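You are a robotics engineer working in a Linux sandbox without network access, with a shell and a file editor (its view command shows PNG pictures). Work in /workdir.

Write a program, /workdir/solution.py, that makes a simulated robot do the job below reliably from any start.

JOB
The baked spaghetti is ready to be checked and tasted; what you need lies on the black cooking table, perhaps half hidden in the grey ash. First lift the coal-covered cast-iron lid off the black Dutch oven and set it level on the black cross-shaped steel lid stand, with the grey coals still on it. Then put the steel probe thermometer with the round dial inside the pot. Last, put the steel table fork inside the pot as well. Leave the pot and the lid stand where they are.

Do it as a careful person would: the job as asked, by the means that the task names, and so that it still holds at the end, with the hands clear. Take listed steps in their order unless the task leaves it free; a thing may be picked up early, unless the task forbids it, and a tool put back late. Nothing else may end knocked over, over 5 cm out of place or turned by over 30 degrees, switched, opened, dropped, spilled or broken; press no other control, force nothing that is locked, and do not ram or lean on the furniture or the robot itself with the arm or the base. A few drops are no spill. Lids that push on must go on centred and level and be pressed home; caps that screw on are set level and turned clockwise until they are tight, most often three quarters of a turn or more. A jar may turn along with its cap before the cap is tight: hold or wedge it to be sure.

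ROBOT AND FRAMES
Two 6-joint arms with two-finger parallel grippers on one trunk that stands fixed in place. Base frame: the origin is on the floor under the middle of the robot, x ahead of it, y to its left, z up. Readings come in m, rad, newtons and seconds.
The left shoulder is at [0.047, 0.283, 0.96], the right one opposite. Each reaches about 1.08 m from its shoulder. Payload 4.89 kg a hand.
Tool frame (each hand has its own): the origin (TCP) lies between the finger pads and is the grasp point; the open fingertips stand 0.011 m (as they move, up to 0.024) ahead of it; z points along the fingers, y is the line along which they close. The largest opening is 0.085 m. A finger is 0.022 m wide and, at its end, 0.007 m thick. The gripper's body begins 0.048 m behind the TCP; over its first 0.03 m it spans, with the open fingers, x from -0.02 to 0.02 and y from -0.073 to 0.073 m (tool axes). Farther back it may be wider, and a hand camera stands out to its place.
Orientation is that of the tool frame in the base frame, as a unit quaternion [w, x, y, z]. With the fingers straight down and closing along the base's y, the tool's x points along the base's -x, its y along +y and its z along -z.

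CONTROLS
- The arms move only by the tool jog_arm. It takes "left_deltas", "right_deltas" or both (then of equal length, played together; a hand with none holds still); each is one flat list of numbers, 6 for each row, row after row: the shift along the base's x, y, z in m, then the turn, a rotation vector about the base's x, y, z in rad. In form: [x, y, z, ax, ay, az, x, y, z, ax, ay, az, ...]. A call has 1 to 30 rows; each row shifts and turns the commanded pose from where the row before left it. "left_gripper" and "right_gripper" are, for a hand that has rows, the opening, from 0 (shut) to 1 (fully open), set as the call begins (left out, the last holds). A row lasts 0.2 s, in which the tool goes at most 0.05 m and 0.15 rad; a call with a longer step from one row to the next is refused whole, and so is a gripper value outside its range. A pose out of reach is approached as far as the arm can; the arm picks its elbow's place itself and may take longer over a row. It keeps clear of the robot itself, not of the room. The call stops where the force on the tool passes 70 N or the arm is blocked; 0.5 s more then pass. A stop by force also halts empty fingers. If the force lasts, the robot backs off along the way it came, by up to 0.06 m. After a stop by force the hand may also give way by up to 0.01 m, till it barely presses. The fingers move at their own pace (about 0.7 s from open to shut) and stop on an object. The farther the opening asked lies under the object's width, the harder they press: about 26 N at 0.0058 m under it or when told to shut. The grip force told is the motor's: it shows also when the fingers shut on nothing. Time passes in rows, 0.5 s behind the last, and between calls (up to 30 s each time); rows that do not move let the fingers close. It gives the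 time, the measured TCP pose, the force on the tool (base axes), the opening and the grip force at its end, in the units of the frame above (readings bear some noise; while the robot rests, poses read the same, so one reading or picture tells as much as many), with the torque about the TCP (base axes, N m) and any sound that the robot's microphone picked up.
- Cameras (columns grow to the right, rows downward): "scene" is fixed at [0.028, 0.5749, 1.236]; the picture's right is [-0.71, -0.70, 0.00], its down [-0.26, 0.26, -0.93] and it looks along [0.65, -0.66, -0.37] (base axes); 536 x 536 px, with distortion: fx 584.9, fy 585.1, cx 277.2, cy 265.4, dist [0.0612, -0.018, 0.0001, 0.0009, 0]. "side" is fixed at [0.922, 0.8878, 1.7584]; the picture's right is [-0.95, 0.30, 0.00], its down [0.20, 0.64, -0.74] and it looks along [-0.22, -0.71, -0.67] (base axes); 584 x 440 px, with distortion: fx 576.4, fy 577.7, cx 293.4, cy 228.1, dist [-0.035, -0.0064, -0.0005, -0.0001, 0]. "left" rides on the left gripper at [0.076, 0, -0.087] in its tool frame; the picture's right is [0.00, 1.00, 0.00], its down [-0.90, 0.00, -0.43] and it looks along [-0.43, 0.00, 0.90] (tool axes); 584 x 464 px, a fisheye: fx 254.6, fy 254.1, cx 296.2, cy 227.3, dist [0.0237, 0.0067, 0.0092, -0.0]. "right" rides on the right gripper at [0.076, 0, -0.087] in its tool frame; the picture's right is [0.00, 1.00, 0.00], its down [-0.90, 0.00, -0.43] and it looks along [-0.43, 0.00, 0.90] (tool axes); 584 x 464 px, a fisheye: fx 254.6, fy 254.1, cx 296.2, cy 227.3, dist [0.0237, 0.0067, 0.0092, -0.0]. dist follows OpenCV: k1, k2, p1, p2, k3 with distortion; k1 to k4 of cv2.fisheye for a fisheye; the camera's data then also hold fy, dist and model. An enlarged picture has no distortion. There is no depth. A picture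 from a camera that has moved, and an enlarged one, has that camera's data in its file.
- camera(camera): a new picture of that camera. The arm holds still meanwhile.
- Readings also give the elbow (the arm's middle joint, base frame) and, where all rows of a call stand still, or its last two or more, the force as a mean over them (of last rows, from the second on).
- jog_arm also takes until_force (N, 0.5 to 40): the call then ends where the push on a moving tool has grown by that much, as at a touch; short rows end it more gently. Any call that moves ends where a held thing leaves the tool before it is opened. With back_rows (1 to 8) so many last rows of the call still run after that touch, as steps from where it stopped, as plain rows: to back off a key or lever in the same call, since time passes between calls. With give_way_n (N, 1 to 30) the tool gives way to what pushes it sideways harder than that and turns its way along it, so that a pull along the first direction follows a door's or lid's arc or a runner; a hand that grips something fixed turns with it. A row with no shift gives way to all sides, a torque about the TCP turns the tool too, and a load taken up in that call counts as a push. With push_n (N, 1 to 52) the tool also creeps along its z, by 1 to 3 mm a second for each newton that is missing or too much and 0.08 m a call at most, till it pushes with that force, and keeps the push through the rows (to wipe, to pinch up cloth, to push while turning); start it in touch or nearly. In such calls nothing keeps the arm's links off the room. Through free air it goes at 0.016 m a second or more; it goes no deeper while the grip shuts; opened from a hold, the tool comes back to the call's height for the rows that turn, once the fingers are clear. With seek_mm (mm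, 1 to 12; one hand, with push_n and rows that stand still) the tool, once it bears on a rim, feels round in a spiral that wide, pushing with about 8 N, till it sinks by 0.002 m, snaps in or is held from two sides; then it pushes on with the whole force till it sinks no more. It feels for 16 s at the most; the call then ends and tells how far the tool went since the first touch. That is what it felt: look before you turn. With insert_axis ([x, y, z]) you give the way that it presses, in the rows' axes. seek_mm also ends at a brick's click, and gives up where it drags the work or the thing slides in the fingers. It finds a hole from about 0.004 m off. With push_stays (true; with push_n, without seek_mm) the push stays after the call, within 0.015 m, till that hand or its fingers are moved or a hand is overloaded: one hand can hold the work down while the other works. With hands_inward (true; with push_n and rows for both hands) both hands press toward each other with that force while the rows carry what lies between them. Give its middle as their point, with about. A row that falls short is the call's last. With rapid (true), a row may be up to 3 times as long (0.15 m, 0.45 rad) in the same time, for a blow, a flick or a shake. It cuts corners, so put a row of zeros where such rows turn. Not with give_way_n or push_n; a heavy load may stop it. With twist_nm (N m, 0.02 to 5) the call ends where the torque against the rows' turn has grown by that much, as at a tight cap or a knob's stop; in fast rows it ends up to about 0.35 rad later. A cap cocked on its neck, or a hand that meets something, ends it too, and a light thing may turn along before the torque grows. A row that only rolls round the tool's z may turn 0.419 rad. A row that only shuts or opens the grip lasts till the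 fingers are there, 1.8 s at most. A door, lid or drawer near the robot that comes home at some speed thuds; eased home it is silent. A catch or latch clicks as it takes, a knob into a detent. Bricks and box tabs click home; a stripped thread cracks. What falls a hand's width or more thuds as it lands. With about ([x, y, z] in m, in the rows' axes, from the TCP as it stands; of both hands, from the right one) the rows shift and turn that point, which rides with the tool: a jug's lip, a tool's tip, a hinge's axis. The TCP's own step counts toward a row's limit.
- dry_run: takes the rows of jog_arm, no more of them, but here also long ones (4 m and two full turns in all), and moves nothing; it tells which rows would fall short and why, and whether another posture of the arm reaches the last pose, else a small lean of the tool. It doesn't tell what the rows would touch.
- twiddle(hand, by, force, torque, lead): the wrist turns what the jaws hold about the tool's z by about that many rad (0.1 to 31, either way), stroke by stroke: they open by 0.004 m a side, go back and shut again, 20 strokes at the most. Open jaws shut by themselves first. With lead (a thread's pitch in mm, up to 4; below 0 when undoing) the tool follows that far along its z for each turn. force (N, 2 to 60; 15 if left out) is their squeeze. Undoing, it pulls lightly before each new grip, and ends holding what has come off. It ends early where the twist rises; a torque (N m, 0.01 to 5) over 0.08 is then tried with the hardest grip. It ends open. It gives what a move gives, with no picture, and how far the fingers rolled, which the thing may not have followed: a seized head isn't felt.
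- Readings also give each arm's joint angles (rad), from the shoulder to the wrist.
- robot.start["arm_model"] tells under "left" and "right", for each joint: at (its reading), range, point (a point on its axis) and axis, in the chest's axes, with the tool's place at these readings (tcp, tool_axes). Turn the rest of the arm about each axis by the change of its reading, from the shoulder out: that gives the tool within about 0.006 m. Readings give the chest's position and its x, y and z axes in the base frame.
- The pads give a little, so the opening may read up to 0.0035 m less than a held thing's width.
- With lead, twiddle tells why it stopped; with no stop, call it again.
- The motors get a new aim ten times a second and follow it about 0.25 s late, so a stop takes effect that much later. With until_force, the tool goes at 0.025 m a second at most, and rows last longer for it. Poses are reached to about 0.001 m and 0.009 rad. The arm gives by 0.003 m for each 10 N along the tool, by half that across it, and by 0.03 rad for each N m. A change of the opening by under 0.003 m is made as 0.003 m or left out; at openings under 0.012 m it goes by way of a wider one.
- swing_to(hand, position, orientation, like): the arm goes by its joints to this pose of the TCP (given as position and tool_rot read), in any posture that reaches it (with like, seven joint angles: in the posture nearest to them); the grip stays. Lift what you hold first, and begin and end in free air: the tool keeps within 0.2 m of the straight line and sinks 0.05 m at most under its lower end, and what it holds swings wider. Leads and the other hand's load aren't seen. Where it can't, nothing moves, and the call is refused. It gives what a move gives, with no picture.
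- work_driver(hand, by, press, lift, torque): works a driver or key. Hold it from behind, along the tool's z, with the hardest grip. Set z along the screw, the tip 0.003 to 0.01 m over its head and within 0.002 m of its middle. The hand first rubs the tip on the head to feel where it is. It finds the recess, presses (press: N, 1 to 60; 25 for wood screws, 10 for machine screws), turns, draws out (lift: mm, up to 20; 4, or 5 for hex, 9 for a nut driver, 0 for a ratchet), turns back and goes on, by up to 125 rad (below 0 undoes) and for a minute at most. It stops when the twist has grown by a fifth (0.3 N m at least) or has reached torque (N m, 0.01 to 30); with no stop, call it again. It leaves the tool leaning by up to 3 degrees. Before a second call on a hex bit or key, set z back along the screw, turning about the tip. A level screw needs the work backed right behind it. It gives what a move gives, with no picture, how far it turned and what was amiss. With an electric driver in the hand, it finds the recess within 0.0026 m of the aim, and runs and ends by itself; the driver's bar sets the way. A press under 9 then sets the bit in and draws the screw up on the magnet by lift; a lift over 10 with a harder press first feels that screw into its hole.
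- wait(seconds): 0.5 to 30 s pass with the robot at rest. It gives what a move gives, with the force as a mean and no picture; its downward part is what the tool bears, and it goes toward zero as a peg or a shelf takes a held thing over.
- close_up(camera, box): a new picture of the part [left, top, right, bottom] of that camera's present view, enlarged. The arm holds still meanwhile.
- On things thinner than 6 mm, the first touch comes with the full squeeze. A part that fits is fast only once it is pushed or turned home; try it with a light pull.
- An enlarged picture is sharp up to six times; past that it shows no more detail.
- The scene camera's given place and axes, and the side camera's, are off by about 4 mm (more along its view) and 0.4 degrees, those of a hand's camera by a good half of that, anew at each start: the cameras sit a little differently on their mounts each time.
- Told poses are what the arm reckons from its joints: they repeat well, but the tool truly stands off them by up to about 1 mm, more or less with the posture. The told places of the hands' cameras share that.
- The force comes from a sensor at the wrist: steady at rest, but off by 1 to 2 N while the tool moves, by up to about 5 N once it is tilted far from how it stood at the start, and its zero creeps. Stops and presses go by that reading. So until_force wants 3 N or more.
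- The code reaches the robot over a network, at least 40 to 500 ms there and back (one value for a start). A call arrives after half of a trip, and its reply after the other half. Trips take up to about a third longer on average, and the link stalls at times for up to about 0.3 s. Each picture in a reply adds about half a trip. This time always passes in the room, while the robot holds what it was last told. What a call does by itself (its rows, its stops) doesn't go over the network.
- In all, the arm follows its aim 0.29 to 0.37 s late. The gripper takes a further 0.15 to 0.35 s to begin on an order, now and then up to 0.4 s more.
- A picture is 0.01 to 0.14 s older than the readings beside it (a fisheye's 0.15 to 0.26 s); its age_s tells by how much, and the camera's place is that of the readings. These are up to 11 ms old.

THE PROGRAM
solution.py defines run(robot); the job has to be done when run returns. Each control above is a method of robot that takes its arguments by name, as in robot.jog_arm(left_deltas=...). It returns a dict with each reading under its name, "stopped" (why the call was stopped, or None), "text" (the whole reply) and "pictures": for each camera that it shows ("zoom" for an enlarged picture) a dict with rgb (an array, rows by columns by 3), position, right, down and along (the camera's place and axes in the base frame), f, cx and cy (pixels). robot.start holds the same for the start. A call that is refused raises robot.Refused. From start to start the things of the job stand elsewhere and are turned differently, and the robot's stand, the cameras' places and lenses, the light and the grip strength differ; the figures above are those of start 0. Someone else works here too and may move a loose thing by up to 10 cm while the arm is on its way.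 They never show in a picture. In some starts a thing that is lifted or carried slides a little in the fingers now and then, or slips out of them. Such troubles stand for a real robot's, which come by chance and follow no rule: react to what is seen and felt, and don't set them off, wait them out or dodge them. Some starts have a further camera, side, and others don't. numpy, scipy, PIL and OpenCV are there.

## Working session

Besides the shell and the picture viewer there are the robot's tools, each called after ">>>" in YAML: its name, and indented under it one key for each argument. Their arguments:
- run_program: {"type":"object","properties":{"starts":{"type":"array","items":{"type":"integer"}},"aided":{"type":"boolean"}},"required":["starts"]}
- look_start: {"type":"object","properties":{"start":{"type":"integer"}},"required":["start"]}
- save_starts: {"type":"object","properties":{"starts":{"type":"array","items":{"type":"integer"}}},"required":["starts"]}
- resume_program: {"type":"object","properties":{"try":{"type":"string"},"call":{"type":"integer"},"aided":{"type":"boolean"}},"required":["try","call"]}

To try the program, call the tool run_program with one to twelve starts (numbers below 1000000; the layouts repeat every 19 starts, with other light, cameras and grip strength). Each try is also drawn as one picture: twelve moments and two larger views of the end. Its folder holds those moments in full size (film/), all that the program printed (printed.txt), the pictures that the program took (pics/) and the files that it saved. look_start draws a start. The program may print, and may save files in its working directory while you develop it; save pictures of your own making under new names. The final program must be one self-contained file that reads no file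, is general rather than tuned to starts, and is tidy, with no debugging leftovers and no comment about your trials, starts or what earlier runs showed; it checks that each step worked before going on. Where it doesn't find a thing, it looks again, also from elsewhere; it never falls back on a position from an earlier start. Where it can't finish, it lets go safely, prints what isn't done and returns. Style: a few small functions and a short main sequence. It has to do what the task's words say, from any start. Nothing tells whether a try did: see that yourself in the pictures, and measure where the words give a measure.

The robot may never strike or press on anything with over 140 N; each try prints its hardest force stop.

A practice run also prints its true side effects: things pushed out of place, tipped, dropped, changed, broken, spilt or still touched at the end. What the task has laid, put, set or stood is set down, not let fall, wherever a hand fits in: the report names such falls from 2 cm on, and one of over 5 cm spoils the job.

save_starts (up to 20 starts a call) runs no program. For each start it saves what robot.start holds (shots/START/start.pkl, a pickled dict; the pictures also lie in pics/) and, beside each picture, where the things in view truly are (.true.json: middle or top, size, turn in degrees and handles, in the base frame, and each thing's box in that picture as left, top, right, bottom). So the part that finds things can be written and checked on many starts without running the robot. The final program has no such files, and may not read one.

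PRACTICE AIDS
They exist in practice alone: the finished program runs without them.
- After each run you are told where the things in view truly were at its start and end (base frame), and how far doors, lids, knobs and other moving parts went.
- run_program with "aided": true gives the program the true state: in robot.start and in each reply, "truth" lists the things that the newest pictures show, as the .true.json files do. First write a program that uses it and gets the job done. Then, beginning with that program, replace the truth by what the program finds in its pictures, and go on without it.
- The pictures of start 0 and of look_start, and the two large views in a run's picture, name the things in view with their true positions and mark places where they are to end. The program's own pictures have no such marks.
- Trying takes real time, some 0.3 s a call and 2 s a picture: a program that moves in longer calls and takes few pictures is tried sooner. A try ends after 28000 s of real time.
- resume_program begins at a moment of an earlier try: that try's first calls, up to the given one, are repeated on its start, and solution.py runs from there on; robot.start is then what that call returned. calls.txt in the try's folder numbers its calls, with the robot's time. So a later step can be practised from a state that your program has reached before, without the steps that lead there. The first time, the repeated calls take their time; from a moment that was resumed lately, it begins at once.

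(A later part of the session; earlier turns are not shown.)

```bash
cd /workdir && cat src/f_job.py
```

```text
# ---------------------------------------------------------------- the lid

def hook_pose(bar, heading, roll, tilt, depth=HOOK_DEPTH, drop=0.0):
    """The open hand with its lower finger that deep under the bar and that far below it."""
    pose = tool_pose(bar, heading, tilt, roll)
    over = np.cos(tilt) * level(heading) + np.sin(tilt) * UP
    return drawn_back(shifted(pose, (HOOK_SIDE - drop) * over), 0.011 - depth)


def hook_way(bar, heading, roll, tilt):
    """From beside the handle to the finger lying deep under it; steep at first, to pass the coals."""
    stages = [(48 * DEG, -0.008, 0.004), (53 * DEG, 0.028, 0.004), (tilt, HOOK_DEPTH + 0.001, 0.0035)]
    return [hook_pose(bar, heading, roll, *stage) for stage in stages]


def carry_way(bar, heading, roll, tilt, goal, turn):
    """From over the pot to just over the goal, keeping clear of the pot's lugs on the way down."""
    away = (goal - bar) * [1, 1, 0]
    beside = goal + away * max(0, (LID_RADIUS + POT_OUTSIDE + 0.012) / span(away) - 1)
    lifted = bar + 0.062 * UP
    across = np.array([*beside[:2], lifted[2]])
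    places = [lifted, (lifted + across) / 2, across, beside + 0.025 * UP, goal + 0.025 * UP]
    return [hook_pose(place, heading + share * turn, roll, tilt) for place, share in zip(places, (0, 0.5, 1, 1, 1))]


def lid_margin(arm, way, roll, rings):
    poses = through(*way)
    bars = poses[:, :3, 3] + poses[:, :3, :3] @ [0, -np.sign(roll) * HOOK_SIDE, 0.011 - HOOK_DEPTH]
    return arm.margin(poses, rings + [post(bars - 0.02 * UP, LID_RADIUS), post(bars - 0.008 * UP, 0.15)])


def plan_lid(room, goal):
    """Choose the arm, the side of the handle, the hand's roll and tilt, and the lid's turn on the way.

    A way of hooking the lid is liked less each time that it is tried.
    """
    best, choice = -0.1, None
    bar, rings = room.lid.place, room.rings(room.thermometer, room.fork)
    quarters = (-np.pi / 2, np.pi / 2)
    for arm, side, roll, tilt in product(room.arms, quarters, quarters, np.array([66, 63, 60]) * DEG):
        heading = room.lid.heading + side
        way_in = hook_way(bar, heading, roll, tilt)
        at_pot = min(0.03, lid_margin(arm, [shifted(way_in[0], 0.13 * UP)] + way_in, roll, rings))
        for turn in sorted(np.arange(-140, 141, 5) * DEG, key=abs):
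            cost = 0.005 * abs(turn) + 0.06 * (66 * DEG - tilt) + 0.006 * room.hooks.count((arm, side, roll))
            if at_pot < -0.01 or at_pot - cost <= best:
                break
            way_out = hook_way(goal, heading + turn, roll, tilt)[::-1]
            way = way_in[-1:] + carry_way(bar, heading, roll, tilt, goal, turn) + way_out
            gap = min(at_pot, lid_margin(arm, way, roll, rings))
            if gap > -0.01 and gap - cost > best:
                best, choice = gap - cost, (arm, side, roll, tilt, turn)
    if choice is None:
        raise Unfinished('neither arm can carry the lid to the stand')
    room.hooks.append(choice[:3])
    return choice


def set_lid_down(arm, goal, hook, unloaded):
    """Lower the lid till the finger is free of its weight, then draw the finger out."""
    for sink in np.arange(-0.0075, 0.016, 0.0025):
        arm.go(hook_pose(goal - sink * UP, *hook), speed=0.015)
        if arm.load - unloaded < 5:
            break
    else:
        raise Setback('the stand does not bear the lid')
    arm.go(*hook_way(goal - sink * UP, *hook)[::-1], speed=0.025, until_force=15)
    arm.move(drawn_back(arm.aim, 0.03), until_force=10)
    arm.rise(0.21)


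def hook_lid(room, arm, side, roll, tilt):
    """Slip the lower finger under the handle till the bar is felt in its notch. Tell the load without the lid."""
    lid = room.lid
    entry = hook_way(lid.place, lid.heading + side, roll, tilt)[0]
    room.bring(arm, shifted(entry, 0.13 * UP))
    arm.grip(FULL_OPENING)
    lookout = shifted(drawn_back(entry, 0.04), 0.01 * UP)
    look_again(room, arm, lid, lookout, shifted(lookout, 0.04 * UP))
    room.locate_pot()
    arm.go(*hook_way(lid.place, lid.heading + side, roll, tilt), speed=0.025, until_force=20)
    unloaded = arm.load
    if arm.move(drawn_back(arm.aim, -0.012), speed=0.004, until_force=8):
        raise Setback('the handle was not felt behind the finger pad')
    return unloaded


def carry_lid(room, lid):
    goal = room.stand.place + [-0.012, 0, BAR_ON_STAND]  # a little short, to clear the table's back plate
    arm, side, roll, tilt, turn = plan_lid(room, goal)
    unloaded = hook_lid(room, arm, side, roll, tilt)
    for number, pose in enumerate(carry_way(lid.place, lid.heading + side, roll, tilt, goal, turn)):
        arm.go(pose, speed=0.08 if number else 0.03)
        if abs(arm.load - unloaded - LID_WEIGHT) > LID_WEIGHT / 2:
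            raise Setback('the lid does not hang freely on the finger')
    set_lid_down(arm, goal, (lid.heading + side + turn, roll, tilt), unloaded)
    lid.take(Fit(1.0, goal, lid.heading + turn))


def put_on_stand(room, lid):
    if not room.lid_is_off():
        find(room, room.stand)
        carry_lid(room, lid)
        find(room, lid)
    offset = lid.place - room.stand.place
    if span(offset) > 0.05 or abs(offset[2] - BAR_ON_STAND) > 0.016:
        raise Unfinished('the lid does not lie level on the stand')


# ---------------------------------------------------------------- thermometer and fork

Pickup = namedtuple('Pickup', 'cost arm grip way')
Rest = namedtuple('Rest', 'cost place heading')


def hand_margin(arm, way, rings):
    poses = through(*way)
    points = poses[:, None, :3, 3] + HAND_BALLS @ poses[:, :3, :3].transpose(0, 2, 1)
    return min(arm.margin(poses, rings), clearance(points, 0.025, rings + [TABLE]))


def lift_way(thing, grasp, slide):
    """From the grasp just off the table, along the slide, and up to clear the pot's rim."""
    rise = TABLE_HEIGHT + POT_RIM + 0.045 - thing.place[2]
    return [shifted(grasp, shift) for shift in (0.006 * UP, slide + 0.006 * UP, slide + rise * UP)]


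def slides(room, thing):
    """The level shifts that bring a thing out from under the lid and past the stand, with their costs, best first.

    A good one is short and ends away from the table's edge, where a thing that slips would be lost.
    """
    feet, radii = thing.footing(thing.place, thing.heading), thing.body[:, 1]
    overhead, in_the_way = room.rings(room.lid), room.rings(room.stand)
    gap = min(0.005, clearance(feet, radii, in_the_way) - 0.002)
    free = []
    for angle in np.arange(0, 360, 10) * DEG:
        for slide in np.outer(np.arange(0, 0.25, 0.01), level(angle)):
            if clearance(feet + slide, radii, in_the_way) < gap:
                break
            if clearance(feet + slide, radii, overhead) > 0.012:
                outward = abs(thing.place + slide - room.stand.place)[0] - thing.berth
                free.append((0.6 * max(outward, 0) + 0.05 * np.abs(slide).sum(), slide))
    return sorted(free, key=lambda pair: pair[0])


def pickups(room, thing):
    """Each arm and grip that can take a thing up, with its best way from the grasp to the height of the carry."""
    rings, choices = room.rings(room.lid), [(0.0, np.zeros(3))] if thing.is_on_food() else slides(room, thing)
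    for arm, lean, roll in product(room.arms, thing.leans, thing.rolls):
        grasp = thing.grasp(thing.place, thing.heading, lean, roll)
        gap = min(0.008, hand_margin(arm, [drawn_back(grasp, 0.08), grasp], rings) - 0.002)
        if gap < -0.02:
            continue
        for cost, slide in choices:
            way = lift_way(thing, grasp, slide)
            if hand_margin(arm, way, rings) > gap:
                yield Pickup(cost + 0.02 * abs(lean) + 0.001 * abs(roll) - gap, arm, (lean, roll), way)
                break


def rests(room, thing, taken):
    """The ways for a thing to lie on the food, clear of the pot's wall and of what is taken."""
    for out, angle, turn in product((0.035, 0.06, 0.085), np.arange(0, 360, 30) * DEG, np.arange(-150, 151, 15) * DEG):
        place, heading = room.pot + out * level(angle) + FOOD_LEVEL * UP, thing.heading + turn
        gap = clearance(thing.footing(place, heading), thing.body[:, 1], room.rings() + taken)
        if gap > -0.012:
            yield Rest(0.003 * abs(turn) + max(0, 0.022 - gap), place, heading)


def plan_thing(room, thing, taken):
    """The pickup and the rest that go best together, given the hand's clearance on the way between them."""
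    least, choice = 0.1, None
    pairs = product(pickups(room, thing), rests(room, thing, taken))
    for pickup, rest in sorted(pairs, key=lambda pair: pair[0].cost + pair[1].cost):
        if pickup.cost + rest.cost >= least:
            break
        high, down = pickup.way[-1], thing.grasp(rest.place, rest.heading, *pickup.grip)
        gap = hand_margin(pickup.arm, [high, level_with(down, high), down], room.rings(room.lid) + taken)
        cost = pickup.cost + rest.cost + max(0, 0.018 - gap)
        if gap > -0.012 and cost < least:
            least, choice = cost, (pickup, rest)
    if choice is None:
        raise Unfinished(f'neither arm can bring the {thing.name} to the pot')
    return choice


def taken_in_pot(room, thing):
    """The fork keeps off the thermometer; the thermometer leaves room for the fork and for the hand that brings it."""
    if thing is room.fork:
        return room.thermometer.rings()
    _, rest = plan_thing(room, room.fork, [])
    feet = room.fork.footing(rest.place, rest.heading) + 0.02 * UP
    return [post(feet[0], 0.06)] + [post(foot, 0.014) for foot in feet]


def pinch(arm, thing, grasp):
    """Feel down to the thing and close on it. Where the table is in the way, the fingertips stay just over it."""
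    arm.go(level_with(drawn_back(grasp, 0.08), arm.aim), until_force=6)
    arm.go(drawn_back(grasp, 0.08), drawn_back(grasp, 0.03), until_force=6)
    if not arm.move(grasp, speed=0.01, until_force=5):
        if arm.pose[2, 3] > grasp[2, 3] + 0.012:
            raise Setback(f'the fingers met something over the {thing.name}')
        arm.go(shifted(arm.aim, 0.002 * UP))
    arm.grip(0)
    if not arm.holds():
        raise Setback(f'the fingers missed the {thing.name}')


def carry(arm, thing, pose, **options):
    """Move with a thing in the fingers; False if it met something."""
    arrived = arm.move(pose, **options)
    if not arm.holds():
        raise Slip(f'the {thing.name} slipped out of the fingers')
    return arrived


def lay_down(arm, thing, way, down):
    """Carry a thing over the pot, lower it till it touches the food, let go, and make sure that it stays behind."""
    for pose in (*way, level_with(down, way[-1])):
        if not carry(arm, thing, pose, speed=0.07):
            raise Setback(f'the {thing.name} met something on its way')
    if carry(arm, thing, shifted(down, 0.02 * UP), speed=0.025, until_force=5):
        carry(arm, thing, shifted(down, -0.03 * UP), speed=0.008, until_force=3)
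    if arm.pose[2, 3] > down[2, 3] + 0.035:
        raise Setback(f'the {thing.name} met something over the food')
    arm.grip(0.03)
    arm.rise(0.2)
    arm.grip(0)
    if arm.holds():
        raise Setback(f'the {thing.name} stuck to the fingers')
    arm.grip(FULL_OPENING)
    arm.trail = []


def take_up(room, thing, arm, grip):
    near = drawn_back(thing.grasp(thing.place, thing.heading, *grip), 0.08)
    over = shifted(near, 0.08 * UP)
    behind = shifted(over, -0.15 * level(thing.heading))  # seen from here, the steel mirrors the sky, not the hand
    room.bring(arm, shifted(over, 0.08 * UP))
    arm.grip(thing.opening)
    if not thing.is_on_food():
        look_again(room, arm, thing, near, over, behind)
    pinch(arm, thing, thing.grasp(thing.place, thing.heading, *grip))


def transfer(room, thing):
    """Take a thing up and lay it on the food. After a slip, its place is where it left the fingers."""
    (_, arm, grip, way), rest = plan_thing(room, thing, taken_in_pot(room, thing))
    take_up(room, thing, arm, grip)
    in_hand = np.linalg.solve(arm.pose, [*thing.place, 1])
    just_off = shifted(arm.aim, 0.006 * UP)
    way = just_off, shifted(just_off, (way[1] - way[0])[:3, 3]), way[2]
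    try:
        lay_down(arm, thing, way, thing.grasp(rest.place, rest.heading, *grip))
    except Slip:
        thing.place = (arm.pose @ in_hand)[:3]
        raise
    thing.place, thing.heading = rest.place, rest.heading


def put_in_pot(room, thing):
    """A thermometer that falls far into the pot is taken up and laid anew; a fork shows too faintly for that."""
    before = room.look_into_pot()
    for _ in range(ATTEMPTS):
        try:
            return transfer(room, thing)
        except Slip:
            fall = thing.place[2] - TABLE_HEIGHT - FOOD_LEVEL
            room.back_out()
            if not shows_in_pot(room, thing, before):
                raise
            print(f'The {thing.name} slipped out of the fingers and fell about {100 * fall:.0f} cm into the pot.')
            if thing is room.fork or fall < 0.04:
                break
        except (Setback, Unfinished):
            if not thing.is_on_food():
                raise
            room.back_out()
            if not shows_in_pot(room, thing, before):
                raise
    print(f'The {thing.name} lies in the pot, but it was not set down by hand.')


# ---------------------------------------------------------------- the job

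def persist(step, room, thing):
    """Try a step a few times. After a setback, back out and look for the thing anew."""
    for _ in range(ATTEMPTS):
        try:
            return step(room, thing)
        except Setback as setback:
            print(f'Trying again, as {setback}.')
            room.back_out()
            find(room, thing)
    raise Unfinished(f'every attempt at the {thing.name} failed')


def run(robot):
    room = Room(robot)
    steps = [(put_on_stand, room.lid, 'lid on its stand'),
             (put_in_pot, room.thermometer, 'thermometer in the pot'),
             (put_in_pot, room.fork, 'fork in the pot')]
    try:
        for arm in room.arms:
            arm.calibrate()
        find(room, room.lid)
        room.locate_pot()
        find(room, room.thermometer)
        find(room, room.fork)
        while steps:
            step, thing, outcome = steps[0]
            persist(step, room, thing)
            print('Done:', outcome)
            steps.pop(0)
    except (Unfinished, robot.Refused) as trouble:
        print(f'Not done: {", ".join(outcome for *_, outcome in steps)} ({trouble})')
    room.back_out()
    for arm in room.arms:
        arm.park()
```

```bash
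cd /workdir && cat src/a_head.py src/b_geom.py src/c_see.py
```

```text
"""Hook the Dutch oven's lid onto its stand, then lay the thermometer and the fork in the pot.

The lid is too heavy for a pinch, so it rides on the lower finger of an open, nearly level hand.
Things are found by fitting their outlines to pictures from the hand cameras.
Lengths are in metres, angles in radians; a pose is a 4 x 4 matrix in the base frame.
"""
from collections import namedtuple
from copy import copy
from itertools import product

import cv2
import numpy as np
from scipy.spatial.transform import Rotation

UP = np.array([0.0, 0.0, 1.0])
DEG = np.pi / 180
ATTEMPTS = 6

CAMERA = np.array([0.076, 0.0, -0.087])  # in the tool frame
HAND_BALLS = np.array([[0, 0.052, -0.07], [0, -0.052, -0.07], [0, 0.05, -0.04], [0, -0.05, -0.04],
                       [-0.045, 0, -0.085], CAMERA])
FULL_OPENING = 0.085
HOOK_DEPTH = 0.043    # from the fingertip to the notch behind the pad
HOOK_SIDE = 0.036     # from the hand's axis to a bar that lies on the open finger

TABLE_HEIGHT = 0.7
TABLE_DEPTH = 0.42
BAR_ON_POT = 0.187    # the lid's handle bar over the table
BAR_ON_STAND = 0.085
LID_RADIUS = 0.169
LID_WEIGHT = 36.0     # newtons
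POT_RIM = 0.141
POT_INSIDE = 0.152
POT_OUTSIDE = 0.19    # with lugs and bail
POT_BOTTOM = 0.135
FOOD_LEVEL = 0.095
VIEW_LEVEL = 1.12     # a camera this high has its hand clear of the pot and the railing


class Setback(Exception):
    """An attempt went wrong; the step can be tried again."""


class Slip(Setback):
    """A held thing left the fingers."""


class Unfinished(Exception):
    """A step cannot be done."""


# ---------------------------------------------------------------- geometry

def level(heading):
    return np.stack([np.cos(heading), np.sin(heading), np.zeros_like(heading)], -1)


def bearing(vector):
    return np.arctan2(vector[..., 1], vector[..., 0])


def span(vector):
    return np.hypot(vector[..., 0], vector[..., 1])


def dot(a, b):
    return (a * b).sum(-1)


def unit(vector):
    return vector / np.linalg.norm(vector, axis=-1, keepdims=True)


def tool_pose(place, heading=0.0, tilt=0.0, roll=0.0):
    """Fingers down, then tilted toward the heading and rolled about their own axis."""
    pose = np.eye(4)
    pose[:3, :3] = Rotation.from_euler('ZYZ', [heading, np.pi - tilt, roll]).as_matrix()
    pose[:3, 3] = place
    return pose


def shifted(pose, shift):
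    pose = pose.copy()
    pose[:3, 3] += shift
    return pose


def drawn_back(pose, distance):
    return shifted(pose, -distance * pose[:3, 2])


def level_with(pose, other):
    return shifted(pose, (other[2, 3] - pose[2, 3]) * UP)


def between(start, end, shares):
    """Poses on the straight way from start to end."""
    turn = Rotation.from_matrix(end[:3, :3] @ start[:3, :3].T).as_rotvec()
    poses = np.tile(start, (len(shares), 1, 1))
    poses[:, :3, :3] = Rotation.from_rotvec(np.outer(shares, turn)).as_matrix() @ start[:3, :3]
    poses[:, :3, 3] += np.outer(shares, end[:3, 3] - start[:3, 3])
    return poses


def through(*poses):
    return np.concatenate([between(a, b, np.linspace(0, 1, 9)) for a, b in zip(poses, poses[1:])])


def post(top, radius):
    """Obstacles are upright rings (middle of the top, inner radius, outer radius); a post has no hole."""
    return top, -np.inf, radius


TABLE = post(TABLE_HEIGHT * UP, np.inf)


def clearance(points, radii, rings):
    """The least gap between balls and rings."""
    least = np.inf
    for top, inner, outer in rings:
        out, above = span(points - top), (points - top)[..., 2]
        beside = np.maximum(inner - out, out - outer)
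        gap = np.where((beside > 0) & (above > 0), np.hypot(beside, above), np.maximum(beside, above))
        least = min(least, (gap - radii).min())
    return least


# ---------------------------------------------------------------- outlines
# An outline is a list of parts. A part holds pairs of points, the first of which looks lighter than the
# second; they lie that gap to either side of the thing's edge, as seen from the eye.

def flanks(line, radii, eye, gap):
    """The two edges of a light rod."""
    across = unit(np.cross(np.gradient(line, axis=0) / radii, (line - eye) / radii))
    normal = unit(across / radii)
    inward = np.minimum(gap, dot(radii * across, normal))[:, None]
    return [line + side * (radii * across + np.stack([-inward * normal, gap * normal])) for side in (1, -1)]


def versus(points, *shifts):
    return np.hstack([np.stack([points, points + shift]) for shift in shifts])


def halves(parts):
    return [half for part in parts for half in np.array_split(part, 2, 1)]


def dark(parts):
    return [part[::-1] for part in parts]


def pads_outline(eye, gap):
    """The light side faces of the open pads, on a hand that points down."""
    edges = [(np.linspace([-0.011, 0.0425, 0.022], [-0.011, 0.0425, -0.007], 6), [-0.7, 0.7, 0]),
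             (np.linspace([-0.011, 0.044, 0.0265], [-0.011, 0.048, 0.0265], 6), [-0.4, 0, -0.9])]
    return [[1, side, 1] * (edge + np.multiply.outer([[gap], [-gap]], normal))
            for side in (1, -1) for edge, normal in edges]


def ash_outline(eye, gap):
    """The light ash inside the lid's dark rim."""
    spokes = level(np.arange(0, 360, 10) * DEG)
    return np.split(np.stack([0.135 * spokes - 0.033 * UP, 0.162 * spokes - 0.022 * UP]), 6, 1)


def handle_outline(eye, gap):
    """The lid's dark arch and the three legs that stand up round it."""
    arc = level(np.linspace(15, 165, 15) * DEG)[:, [0, 2, 1]]
    arch = np.sign(arc) * np.abs(arc) ** 0.9 * [0.0345, 0, 0.05] - 0.0485 * UP
    legs = [0.085 * level(angle * DEG) - np.outer([0.025, 0.015, 0.005], UP) for angle in (90, 210, 330)]
    return dark(halves(flanks(arch, 0.0047, eye, gap)) + [np.hstack(flanks(leg, 0.0083, eye, gap)) for leg in legs])


def stand_outline(eye, gap):
    arms = [np.outer(np.linspace(0.025, 0.1, 6), level(angle * DEG)) + 0.025 * UP for angle in (0, 90, 180, 270)]
    radii = np.array([0.0025, 0.0025, 0.013])
    return dark([flank for arm in arms for flank in flanks(arm, radii, eye, max(gap, 0.004))])


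def thermometer_outline(eye, gap):
    """The stem slopes down to the table from the dial, whose top flat mirrors the sky."""
    stem = np.linspace([-0.038, 0, 0.022], [0.064, 0, 0.002], 8)
    flat = np.linspace([-0.057, -0.011, 0.0515], [-0.057, 0.011, 0.0515], 3)
    tip = versus(stem[-1:], [0.009 + gap, 0, 0], [0.025, 0, 0])
    dial = [versus(flat, [side * 0.01, 0, 0], [side * 0.03, 0, 0]) for side in (1, -1)]
    return [np.hstack(flanks(stem[1::2], 0.0016, eye, 0.007)), tip, *dial, *halves(flanks(stem, 0.0016, eye, gap))]


def tail_outline(eye, gap):
    """In a picture of changes, the stem that leads away from the dial's blot."""
    stem = np.linspace([0.02, 0, -0.004], [0.05, 0, -0.01], 10)
    sides = [versus(stem, [0, side * 0.008, 0]) for side in (1, -1)]
    return [np.hstack(sides), *halves(sides)]


def shaft(first, last, count, eye, gap):
    """A stretch of the fork's flat shaft."""
    line = np.linspace([first, 0, 0.006], [last, 0, 0.006], count)
    widths = np.interp(line[:, 0], [-0.056, 0.014, 0.036], [0.0052, 0.0025, 0.01])
    return flanks(line, np.outer(widths, [1, 1, 0.2]), eye, gap)


def haft_outline(eye, gap):
    """The end of the fork's handle, which may be all that shows beside the lid."""
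    tip = np.array([[gap - 0.095, 0, 0.006]])
    ends = [versus(tip, [-2 * gap - 0.002, 0, 0]), versus(tip, [-0.012, 0, 0], [-0.025, 0, 0])]
    ends += [versus(tip, [0, side * 0.011, 0], [0, side * 0.02, 0]) for side in (1, -1)]
    return [np.hstack(shaft(-0.091, -0.044, 4, eye, 0.006)), *ends, *halves(shaft(-0.091, -0.036, 8, eye, gap))]


def fork_outline(eye, gap):
    tines = [np.array([[0.082, y, 0.014], [0.092, y, 0.018]]) for y in (-0.01, -0.0033, 0.0033, 0.01)]
    edges = np.hstack([flank for tine in tines for flank in flanks(tine, 0.0012, eye, min(gap, 0.002))])
    return haft_outline(eye, gap) + shaft(-0.025, 0.035, 6, eye, gap) + halves([edges])


# ---------------------------------------------------------------- fitting outlines to pictures

Fit = namedtuple('Fit', 'score place heading')


class View:
    """An enlarged, distortion-free picture that tells the brightness at points of the room."""

    def __init__(self, picture, shift):
        self.eye = picture['position'] + shift
        lens = np.array([[picture['f'], 0, picture['cx']], [0, picture['f'], picture['cy']], [0, 0, 1]])
        self.matrix = lens @ [picture['right'], picture['down'], picture['along']]
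        self.focal = picture['f']
        self.grey = picture['rgb'].mean(2, dtype=np.float32) + 8
        self.hidden = np.zeros_like(self.grey)

    def without_darkest(self, percent):
        """A copy in which that share of the picture is evened out, so that shades of black make no edges."""
        view = copy(self)
        view.grey, view.hidden = np.maximum(self.grey, np.percentile(self.grey, percent)), self.hidden.copy()
        return view

    def changes_since(self, before):
        """A copy that is light where this view differs from an earlier one from the same place."""
        view, warp = copy(self), self.matrix @ np.linalg.inv(before.matrix)
        earlier = cv2.warpPerspective(before.grey, warp, self.grey.shape[::-1], borderMode=cv2.BORDER_REPLICATE)
        ratio = cv2.GaussianBlur(self.grey + 40, (0, 0), 2) / cv2.GaussianBlur(earlier + 40, (0, 0), 2)
        view.grey = 0.1 + np.abs(np.log(ratio / np.median(ratio)))
        return view

    def hide(self, top, height, top_radius, bottom_radius):
        """Leave out what a round, upright body covers."""
        spokes = level(np.arange(0, 360, 10) * DEG)
        seen = (top + np.vstack([top_radius * spokes, bottom_radius * spokes - height * UP]) - self.eye) @ self.matrix.T
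        seen = seen[seen[:, 2] > 0.02]
        if len(seen):
            cv2.fillConvexPoly(self.hidden, cv2.convexHull(np.int32(seen[:, :2] / seen[:, 2:])), np.nan)

    def sampler(self, centre, blur):
        """A function that gives the log brightness at each offset from each place, NaN where unseen."""
        sigma = max(0.5, blur * self.focal / np.linalg.norm(centre - self.eye))
        image = np.log(cv2.GaussianBlur(self.grey, (0, 0), sigma)) + self.hidden

        def brightness(places, offsets):
            places, offsets = np.float32(self.matrix @ (places - self.eye).T), np.float32(self.matrix @ offsets.T)
            u, v, w = places[:, None] + offsets[:, :, None]
            return cv2.remap(image, u / w, v / w, cv2.INTER_LINEAR, borderValue=np.nan)
        return brightness


def agreement(samplers, outlines, places):
    """How well all parts of an outline are seen at each place: 0 is chance, 1 a perfect fit."""
    total, seen = 0.03, 0.1  # a part that no view shows counts as a poor match
    for brightness, parts in zip(samplers, outlines):
        sizes = [part.shape[1] for part in parts]
        shares = np.float32(np.eye(len(parts)) / sizes).repeat(sizes, 1)
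        light, shade = np.hstack(parts)
        contrast = np.tanh(3 * (brightness(places, light) - brightness(places, shade)))
        known = np.isfinite(contrast)
        total, seen = total + shares @ np.where(known, contrast, 0), seen + shares @ known
    return 1 - np.sqrt(np.mean((1 - total / seen) ** 2, 0))


def spread(centre, reach, step):
    return centre + step * np.arange(-round(reach / step), round(reach / step) + 1)


def grid(centre, reach, step):
    return np.stack(np.meshgrid(*(spread(c, r, step) for c, r in zip(centre, reach))), -1).reshape(-1, 3)


def scan(views, outline, centre, reach, heading, swing, step, gap):
    """The best fit for each heading and each patch of a box. The outline's first part picks the places to try."""
    places = grid(centre, reach, step)
    samplers = [view.sampler(centre, gap / 2) for view in views]
    for turn in spread(heading, swing, 20 * step):
        spin = Rotation.from_euler('z', turn).as_matrix()
        outlines = [[part @ spin.T for part in outline((view.eye - centre) @ spin, gap)] for view in views]
        for patch in np.array_split(places, 1 + len(places) // 10000):
            likely = patch[np.argsort(agreement(samplers, [parts[:1] for parts in outlines], patch))[-800:]]
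            scores = agreement(samplers, outlines, likely)
            yield Fit(scores.max(), likely[scores.argmax()], turn)


def distinct(fits, apart):
    """The fits, best first, without those that lie near a better one."""
    kept = []
    for found in sorted(fits, key=lambda found: -found.score):
        if all(np.linalg.norm(found.place - better.place) > apart for better in kept):
            kept.append(found)
    return kept


def fit(views, outline, centre, reach, heading=0.0, swing=np.pi, step=0.004, finest=0.001):
    """Search a box of places and a range of headings, coarsely first; the best fits, best first."""
    gap = step
    fits = distinct(scan(views, outline, centre, reach, heading, swing, step, gap), 0.02)[:12]
    while step > finest:
        step /= 2
        gap, reach, swing = min(gap, max(step, 0.0015)), np.minimum(reach, 4 * step), min(swing, 40 * step)
        fits = distinct([finer for _, place, turn in fits
                         for finer in scan(views, outline, place, reach, turn, swing, step, gap)], 0.02)
    return fits


def in_best_view(views, outline, found):
    """A fit to several views, rated by the one that shows it best."""
    if len(views) == 1:
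        return found
    alone = [fit([view], outline, found.place, [0.004, 0.004, 0], found.heading, 0.04, 0.001, 0.0005) for view in views]
    return found._replace(score=max(fits[0].score for fits in alone))
```

```bash
cd /workdir && cat src/d_arm.py src/e_things.py
```

```text
# ---------------------------------------------------------------- arms

def unfolded(pitch, bend, roll):
    """By how much the wrist's three joints stay out of the two folds in which the hand meets its own forearm."""
    sideways = np.maximum(2.58 - bend, np.abs((roll + 0.3) % np.pi - np.pi / 2) - 0.95)
    backward = np.maximum(1.7 - bend, 1.75 - np.abs(pitch - 2.2))
    return min(sideways.min(), backward.min())


class Arm:
    """One arm with its hand camera. It keeps a trail since its last swing, so that it can back out."""

    BALLS = (12, 6, 4, 4)  # along the forearm and the three wrist links
    RADII = np.repeat((0.06, 0.045, 0.045, 0.042), BALLS)[:, None]

    def __init__(self, robot, side):
        self.robot, self.side = robot, side
        model = robot.start['arm_model'][side]
        point, axis = np.array(model['point']), np.array(model['axis'])
        self.base = point[0] + robot.start['chest position']
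        self.mirror = np.array([1.0, axis[0, 2], 1.0])
        self.upper = np.linalg.norm(np.cross(point[3] - point[1], axis[1]))
        self.fore = np.linalg.norm(np.cross(point[4] - point[3], axis[1]))
        self.offset = abs((point[5] - point[0]) @ axis[1])
        self.neck = np.linalg.norm(np.cross(point[6] - point[5], axis[6]))
        self.hand = abs((model['tcp'] - point[5]) @ axis[6])
        self.limits = np.array(model['range'])
        self.rest = tool_pose([0.42, np.copysign(0.5, self.base[1]), 1.22])
        self.read(robot.start)
        self.aim, self.opening, self.trail = self.pose, FULL_OPENING, []
        self.lens = robot.start['pictures'][side]
        self.lens_axes = [self.lens['right'], self.lens['down'], self.lens['along']] @ self.pose[:3, :3]
        self.lens_shift = np.zeros(3)

    def read(self, reply):
        """Take over a reply's readings; tell why the call was stopped, if it was."""
        self.pose = np.eye(4)
        self.pose[:3, :3] = Rotation.from_quat(np.roll(reply[self.side + '_tool_rot'], -1)).as_matrix()
        self.pose[:3, 3] = reply[self.side + '_position']
        self.load = -reply[self.side + '_force'][2]
        self.gap = reply[self.side + '_finger_gap']
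        return reply.get('stopped')

    def posture(self, poses):
        """Joint angles for the poses, the reach left over, and points along forearm and wrist."""
        place, x, z = self.mirror * np.array([poses[:, :3, 3] - self.base, poses[:, :3, 0], poses[:, :3, 2]])
        wrist = place - self.hand * z
        q1 = bearing(wrist) - np.arcsin(np.minimum(1, self.offset / span(wrist)))
        out, inward = level(q1), level(q1 + np.pi / 2)
        pitch = np.arctan2(dot(z, out), z[:, 2]) - np.pi / 2
        neck = np.sin(pitch)[:, None] * out + np.cos(pitch)[:, None] * UP
        knee = wrist - self.neck * neck
        reach = np.hypot(dot(knee, out), knee[:, 2])
        q4 = np.arccos(np.clip((reach ** 2 - self.upper ** 2 - self.fore ** 2) / (2 * self.upper * self.fore), -1, 1))
        q2 = np.arctan2(dot(knee, out), knee[:, 2]) - np.arctan2(np.sin(q4), self.upper / self.fore + np.cos(q4))
        lowest = self.limits[4].mean() - np.pi
        q5 = (q2 + q4 + np.pi / 2 - pitch - lowest) % (2 * np.pi) + lowest
        q6 = np.arccos(np.clip(dot(z, inward), -1, 1))
        q7 = np.arctan2(dot(np.cross(x, neck), z), -dot(x, neck))
        elbow = self.upper * (np.sin(q2)[:, None] * out + np.cos(q2)[:, None] * UP)
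        cuff = knee - (self.offset - 0.007) * inward
        links = [(elbow, cuff + 0.02 * (cuff - elbow)), (cuff, knee),
                 (knee - 0.02 * neck, wrist), (wrist, wrist + 0.14 * z)]
        points = np.concatenate([np.linspace(a, b, count) for (a, b), count in zip(links, self.BALLS)])
        joints = np.stack([q1, q2, 0 * q1, q4, q5, q6, q7], 1)
        return joints, self.upper + self.fore - reach.max(), points * self.mirror + self.base

    def margin(self, poses, rings):
        """How safe a way is: the least of spare reach, spare joint angles and the links' clearance."""
        joints, spare, points = self.posture(poses)
        if np.abs(np.diff(joints, axis=0)).max(initial=0) > np.pi:
            return -1.0
        free = np.minimum(joints - self.limits[:, 0], self.limits[:, 1] - joints)[:, [0, 1, 4, 5, 6]].min()
        return min(2 * spare, 0.2 * min(free, unfolded(*joints.T[4:])), clearance(points, self.RADII, rings + [TABLE]))

    def jog(self, rows, **options):
        return self.read(self.robot.jog_arm(**{self.side + '_deltas': rows.ravel().tolist()}, **options))

    def move(self, goal, speed=0.1, **options):
        """Go straight to a pose, easing in and out; False if the arm was stopped or fell short."""
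        self.trail.append((self.aim, self.opening))
        turn = Rotation.from_matrix(goal[:3, :3] @ self.aim[:3, :3].T).as_rotvec()
        shift = goal[:3, 3] - self.aim[:3, 3]
        count = int(np.pi / 2 * max(np.linalg.norm(shift), 0.3 * np.linalg.norm(turn)) / (0.2 * speed)) + 1
        shares = -np.diff(np.cos(np.linspace(0, np.pi, count + 1))) / 2
        rows = np.outer([*shares, 0, 0], [*shift, *turn])
        for first in range(0, len(rows), 30):
            stopped = self.jog(rows[first:first + 30], **options)
            if stopped:
                break
        arrived = not stopped and np.linalg.norm((goal - self.pose)[:3, 3]) < 0.02
        self.aim = goal if arrived else self.pose
        return arrived

    def go(self, *goals, **options):
        for goal in goals:
            if not self.move(goal, **options):
                raise Setback(f'the {self.side} arm was stopped on its way')

    def grip(self, opening):
        if opening != self.opening:
            self.trail.append((self.aim, self.opening))
            self.opening = opening
            self.jog(np.zeros((8, 6)), **{self.side + '_gripper': opening / FULL_OPENING})

    def holds(self):
        return self.opening == 0 and self.gap > 0.001

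    def swing(self, goal):
        """Go through free air to a pose, ending in the posture that the plans assume."""
        turn = np.roll(Rotation.from_matrix(goal[:3, :3]).as_quat(), 1).tolist()
        like = self.posture(goal[None])[0][0].tolist()
        try:
            reply = self.robot.swing_to(hand=self.side, position=goal[:3, 3].tolist(), orientation=turn, like=like)
            self.aim = self.pose if self.read(reply) else goal
        except self.robot.Refused:
            self.move(goal, speed=0.15)
        self.trail = []

    def rise(self, height):
        self.move(shifted(self.aim, height * UP))
        self.trail = []

    def back_out(self):
        """Undo the moves since the last swing, which also puts back what the hand carries."""
        if self.opening == 0 and not self.holds():
            self.grip(0.03)
            self.rise(max(0.0, TABLE_HEIGHT + 0.28 - self.aim[2, 3]))
        for pose, opening in self.trail[::-1]:
            self.move(pose, speed=0.04)
            self.grip(opening)
        self.trail = []

    def park(self):
        if self.aim is not self.rest:
            self.swing(self.rest)

    def view(self, target, radius):
        """An enlarged picture of the ball round a point."""
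        self.read(self.robot.wait(seconds=0.5))
        ray = self.lens_axes @ ((target - self.pose[:3, 3]) @ self.pose[:3, :3] - CAMERA)
        off_axis = np.arctan2(span(ray), ray[2]) * level(bearing(ray))[:2]
        middle = [self.lens['cx'], self.lens['cy']] + self.lens['f'] * off_axis
        half = self.lens['f'] * np.arctan(radius / np.linalg.norm(ray))
        box = np.clip([middle - half, middle + half], 0, self.lens['rgb'].shape[1::-1]).astype(int).ravel().tolist()
        picture = self.robot.close_up(camera=self.side, box=box)['pictures']['zoom']
        return View(picture, self.pose[:3, :3] @ self.lens_shift)

    def calibrate(self):
        """Correct the camera's place on its mount by where it sees the finger pads."""
        self.park()
        tcp = self.pose[:3, 3]
        pads = fit([self.view(tcp, 0.07)], pads_outline, tcp, [0.009] * 3, swing=0, step=0.001, finest=0.00025)[0]
        if pads.score > 0.6:
            self.lens_shift = (tcp - pads.place) @ self.pose[:3, :3]


# ---------------------------------------------------------------- things

class Thing:
    """Place and heading tell where a thing was last seen, views in which pictures, and steady that it had not moved."""

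    place, heading, views, steady = None, 0.0, [], False
    height, symmetry, darkest = TABLE_HEIGHT, 1, 0

    def __init__(self, room):
        self.room = room

    def match(self, views, centre, reach, outline=None):
        """Two views never agree exactly, so with two the height is left free."""
        box = [reach, reach, 0.008 * (len(views) > 1)]
        return fit(views, outline or self.outline, centre, box, swing=np.pi / self.symmetry)

    def take(self, found):
        self.place, self.heading = np.array([*found.place[:2], self.height]), found.heading


class Lid(Thing):
    """Its place is the middle of the handle bar."""

    name, sure, size = 'lid', 0.65, 0.08
    height = TABLE_HEIGHT + BAR_ON_POT
    outline = staticmethod(handle_outline)

    def match(self, views, centre, reach):
        middles = fit(views, ash_outline, centre, [reach, reach, 0.064], swing=0, step=0.008, finest=0.004)
        if len(views) == 1:
            return middles
        return fit(views, handle_outline, middles[0].place, [0.015] * 3, step=0.003, finest=0.0005)

    def take(self, found):
        self.height = found.place[2]
        super().take(found)

    def rings(self):
        return [post(self.place - 0.008 * UP, LID_RADIUS)]


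class Stand(Thing):
    name, sure, symmetry = 'lid stand', 0.62, 4
    outline = staticmethod(stand_outline)

    def rings(self):
        spots = product(np.linspace(0.015, 0.1, 7), self.heading + np.arange(4) * np.pi / 2)
        return [post(self.place + out * level(angle) + 0.037 * UP, 0.005) for out, angle in spots]


class Utensil(Thing):
    """A long thing whose place is on the table under its middle.

    Its body is a row of posts (along, radius, height). It is pinched at the point hold (along, height), which then
    lies that depth ahead of the TCP. The hand follows its slope, takes one of the rolls, and may lean about the
    line along which it closes. Up to its berth in front of the stand, it lies well within the table. On the food,
    it changes the look of at least as many spots, 2 mm apart, as its mark.
    """

    def is_on_food(self):
        return self.place[2] > TABLE_HEIGHT

    def footing(self, place, heading):
        return place + np.outer(self.body[:, 0], level(heading))

    def rings(self):
        feet = self.footing(self.place, self.heading)
        return [post(foot + height * UP, radius) for foot, (_, radius, height) in zip(feet, self.body)]

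    def grasp(self, place, heading, lean, roll):
        pose = tool_pose(place + self.hold[0] * level(heading) + self.hold[1] * UP, heading, self.slope, roll)
        pose[:3, :3] = pose[:3, :3] @ Rotation.from_euler('y', lean).as_matrix()
        return drawn_back(pose, self.depth)


class Thermometer(Utensil):
    """It is pinched by the faces of its dial, above the stem."""

    name, sure, size, mark = 'thermometer', 0.8, 0.11, 250
    outline = staticmethod(thermometer_outline)
    body = np.linspace([-0.06, 0.03, 0.052], [0.064, 0.008, 0.008], 7)
    hold, depth, opening, berth = (-0.063, 0.026), 0.032, 0.05, 0.14
    slope, rolls, leans = -11 * DEG, [-np.pi / 2, np.pi / 2], np.arange(-60, 61, 15) * DEG


class Fork(Utensil):
    """It is pinched near the handle's end, where the fingers may reach down past the table's edge."""

    name, sure, size, mark, darkest = 'fork', 0.66, 0.11, 25, 40
    outline = staticmethod(haft_outline)
    body = np.vstack([[-0.082, 0.025, 0.012], np.linspace([-0.07, 0.008, 0.012], [0.09, 0.014, 0.022], 8)])
    hold, depth, opening, berth = (-0.082, 0.006), 0.011, 0.04, 0.165
    slope, rolls, leans = 0.0, [0, np.pi], np.array([-28, -24, -20, -12, 0, 12, 20, 24, 28]) * DEG

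    def match(self, views, centre, reach):
        """The handle alone will do where it points under the lid. Flat steel may shine in one view only."""
        fits = [(fork_outline, found) for found in super().match(views, centre, reach, fork_outline)[:4]]
        if self.room.lid_is_off():
            fits += [(haft_outline, found) for found in super().match(views, centre, reach)[:4]
                     if span(found.place + 0.085 * level(found.heading) - self.room.lid.place) < LID_RADIUS]
        return distinct([in_best_view(views, *pair) for pair in fits], 0.02)


# ---------------------------------------------------------------- finding things

OVERVIEWS = [((0.82, 0.23), (0.82, -0.23)), ((0.75, 0.42), (0.75, 0.0), (0.75, -0.42)), ((0.95, 0.15), (0.95, -0.3))]


class Room:
    """The arms, and what is known of the things on the table."""

    def __init__(self, robot):
        self.arms = [Arm(robot, 'left'), Arm(robot, 'right')]
        self.lid, self.stand, self.thermometer, self.fork = Lid(self), Stand(self), Thermometer(self), Fork(self)
        self.pot, self.overviews, self.hooks = None, {}, []

    def locate_pot(self):
        """The pot stands under the lid, which can lie no lower than its seat."""
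        self.pot = np.array([*self.lid.place[:2], TABLE_HEIGHT])
        self.lid.place[2] = max(self.lid.place[2], TABLE_HEIGHT + BAR_ON_POT)

    def lid_is_off(self):
        return span(self.lid.place - self.pot) > LID_RADIUS

    def on_table(self, place):
        return self.pot is None or abs(place[0] - self.pot[0]) < TABLE_DEPTH - POT_INSIDE

    def rings(self, *things):
        """The pot and the things as obstacles."""
        wall = self.pot + POT_RIM * UP, POT_INSIDE, POT_OUTSIDE
        return [wall] + [ring for thing in things for ring in thing.rings()]

    def bring(self, arm, pose):
        """Swing one arm to a pose, with the other out of its way."""
        for other in self.arms:
            if other is not arm:
                other.park()
        arm.swing(pose)

    def back_out(self):
        for arm in self.arms:
            arm.back_out()

    def look(self, target, radius, height, turn=0.0):
        """A picture from that height over the target, by the nearer hand, as steep as its reach allows."""
        arm = min(self.arms, key=lambda arm: span(target - arm.base))
        heading = bearing(target - arm.base) + turn
        for tilt in np.array([26, 32, 38, 44, 50]) * DEG:
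            pose = tool_pose(target, heading, tilt - 8 * DEG)
            pose = shifted(pose, height * (UP - np.tan(tilt) * level(heading)) - pose[:3, :3] @ CAMERA)
            if arm.margin(pose[None], []) > 0.02:
                break
        self.bring(arm, pose)
        return arm.view(target, radius)

    def look_into_pot(self):
        return self.look(self.pot + FOOD_LEVEL * UP, POT_INSIDE, VIEW_LEVEL - TABLE_HEIGHT - FOOD_LEVEL)

    def masked(self, views, thing):
        """The views as they suit a thing; for the others, without the pot and the lid, which may hide them."""
        views = [view.without_darkest(thing.darkest) for view in views]
        for view in views if thing is not self.lid else []:
            view.hide(self.pot + POT_RIM * UP, POT_RIM - 0.02, POT_OUTSIDE - 0.015, POT_BOTTOM)
            view.hide(self.lid.place - 0.02 * UP, 0.03, LID_RADIUS + 0.003, LID_RADIUS + 0.003)
        return views


def guesses(room, thing):
    """Where to look for a thing: where it was, then at its likeliest places in one overview after another."""
    if thing.place is not None:
        yield np.array([*thing.place[:2], thing.height])
        room.overviews.clear()
    for spots in OVERVIEWS:
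        fits = []
        for spot in spots:
            if spot not in room.overviews:
                room.overviews[spot] = room.look(np.array([*spot, TABLE_HEIGHT + 0.05]), 0.4, 0.54)
            fits += thing.match(room.masked([room.overviews[spot]], thing), np.array([*spot, thing.height]), 0.38)
        yield from [found.place for found in distinct(fits, 0.08) if room.on_table(found.place)][:3]


def find(room, thing):
    """Look at each guess from two sides. A match that is only fair counts once other guesses have proved worse."""
    best = Fit(0.0, None, None)
    height = max(0.33, VIEW_LEVEL - thing.height)
    for number, guess in enumerate(guesses(room, thing)):
        views = room.masked([room.look(guess, 0.18, height, turn * DEG) for turn in (-50, 50)], thing)
        found = thing.match(views, guess, 0.1)[0]
        if found.score > best.score:
            best, thing.views = found, views
        if best.score > thing.sure - 0.025 * min(number, 5):
            thing.steady = thing.place is not None and span(best.place - thing.place) < 0.008
            return thing.take(best)
    raise Unfinished(f'the {thing.name} was not found')


def look_again(room, arm, thing, *lookouts):
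    """From just before the thing, make sure that it is still there, and sharpen its place."""
    for pose in lookouts:
        arm.go(pose)
        near = room.masked([arm.view(thing.place, thing.size)], thing)
        seen = fit(near, thing.outline, thing.place, [0.016, 0.016, 0], thing.heading, 0.12, step=0.002)[0]
        if seen.score > 0.55 and span(seen.place - thing.place) < 0.008:
            if thing is room.lid:
                views = thing.views + near
                seen = fit(views, thing.outline, thing.place, [0.006] * 3, thing.heading, 0.06, 0.001, 0.0005)[0]
            return thing.take(seen)
    if not thing.steady:
        raise Setback(f'the {thing.name} is not seen where it was')


def shows_in_pot(room, thing, before):
    """Compare the food with how it looked before. If the thing shows on it, note how it lies."""
    view, middle = room.look_into_pot().changes_since(before), room.pot + (FOOD_LEVEL + 0.019) * UP
    spots = grid(np.zeros(3), [0.14, 0.14, 0], 0.002)
    changed = spots[(view.sampler(middle, 0.002)(middle[None], spots)[:, 0] > np.log(0.24)) & (span(spots) < 0.14)]
    if len(changed) < thing.mark:
        return False
    blot = fit([view], tail_outline, middle + np.median(changed, 0), [0.004, 0.004, 0], step=0.002, finest=0.002)[0]
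    thing.place, thing.heading = blot.place + 0.05 * level(blot.heading) - thing.hold[1] * UP, blot.heading
    return True
```

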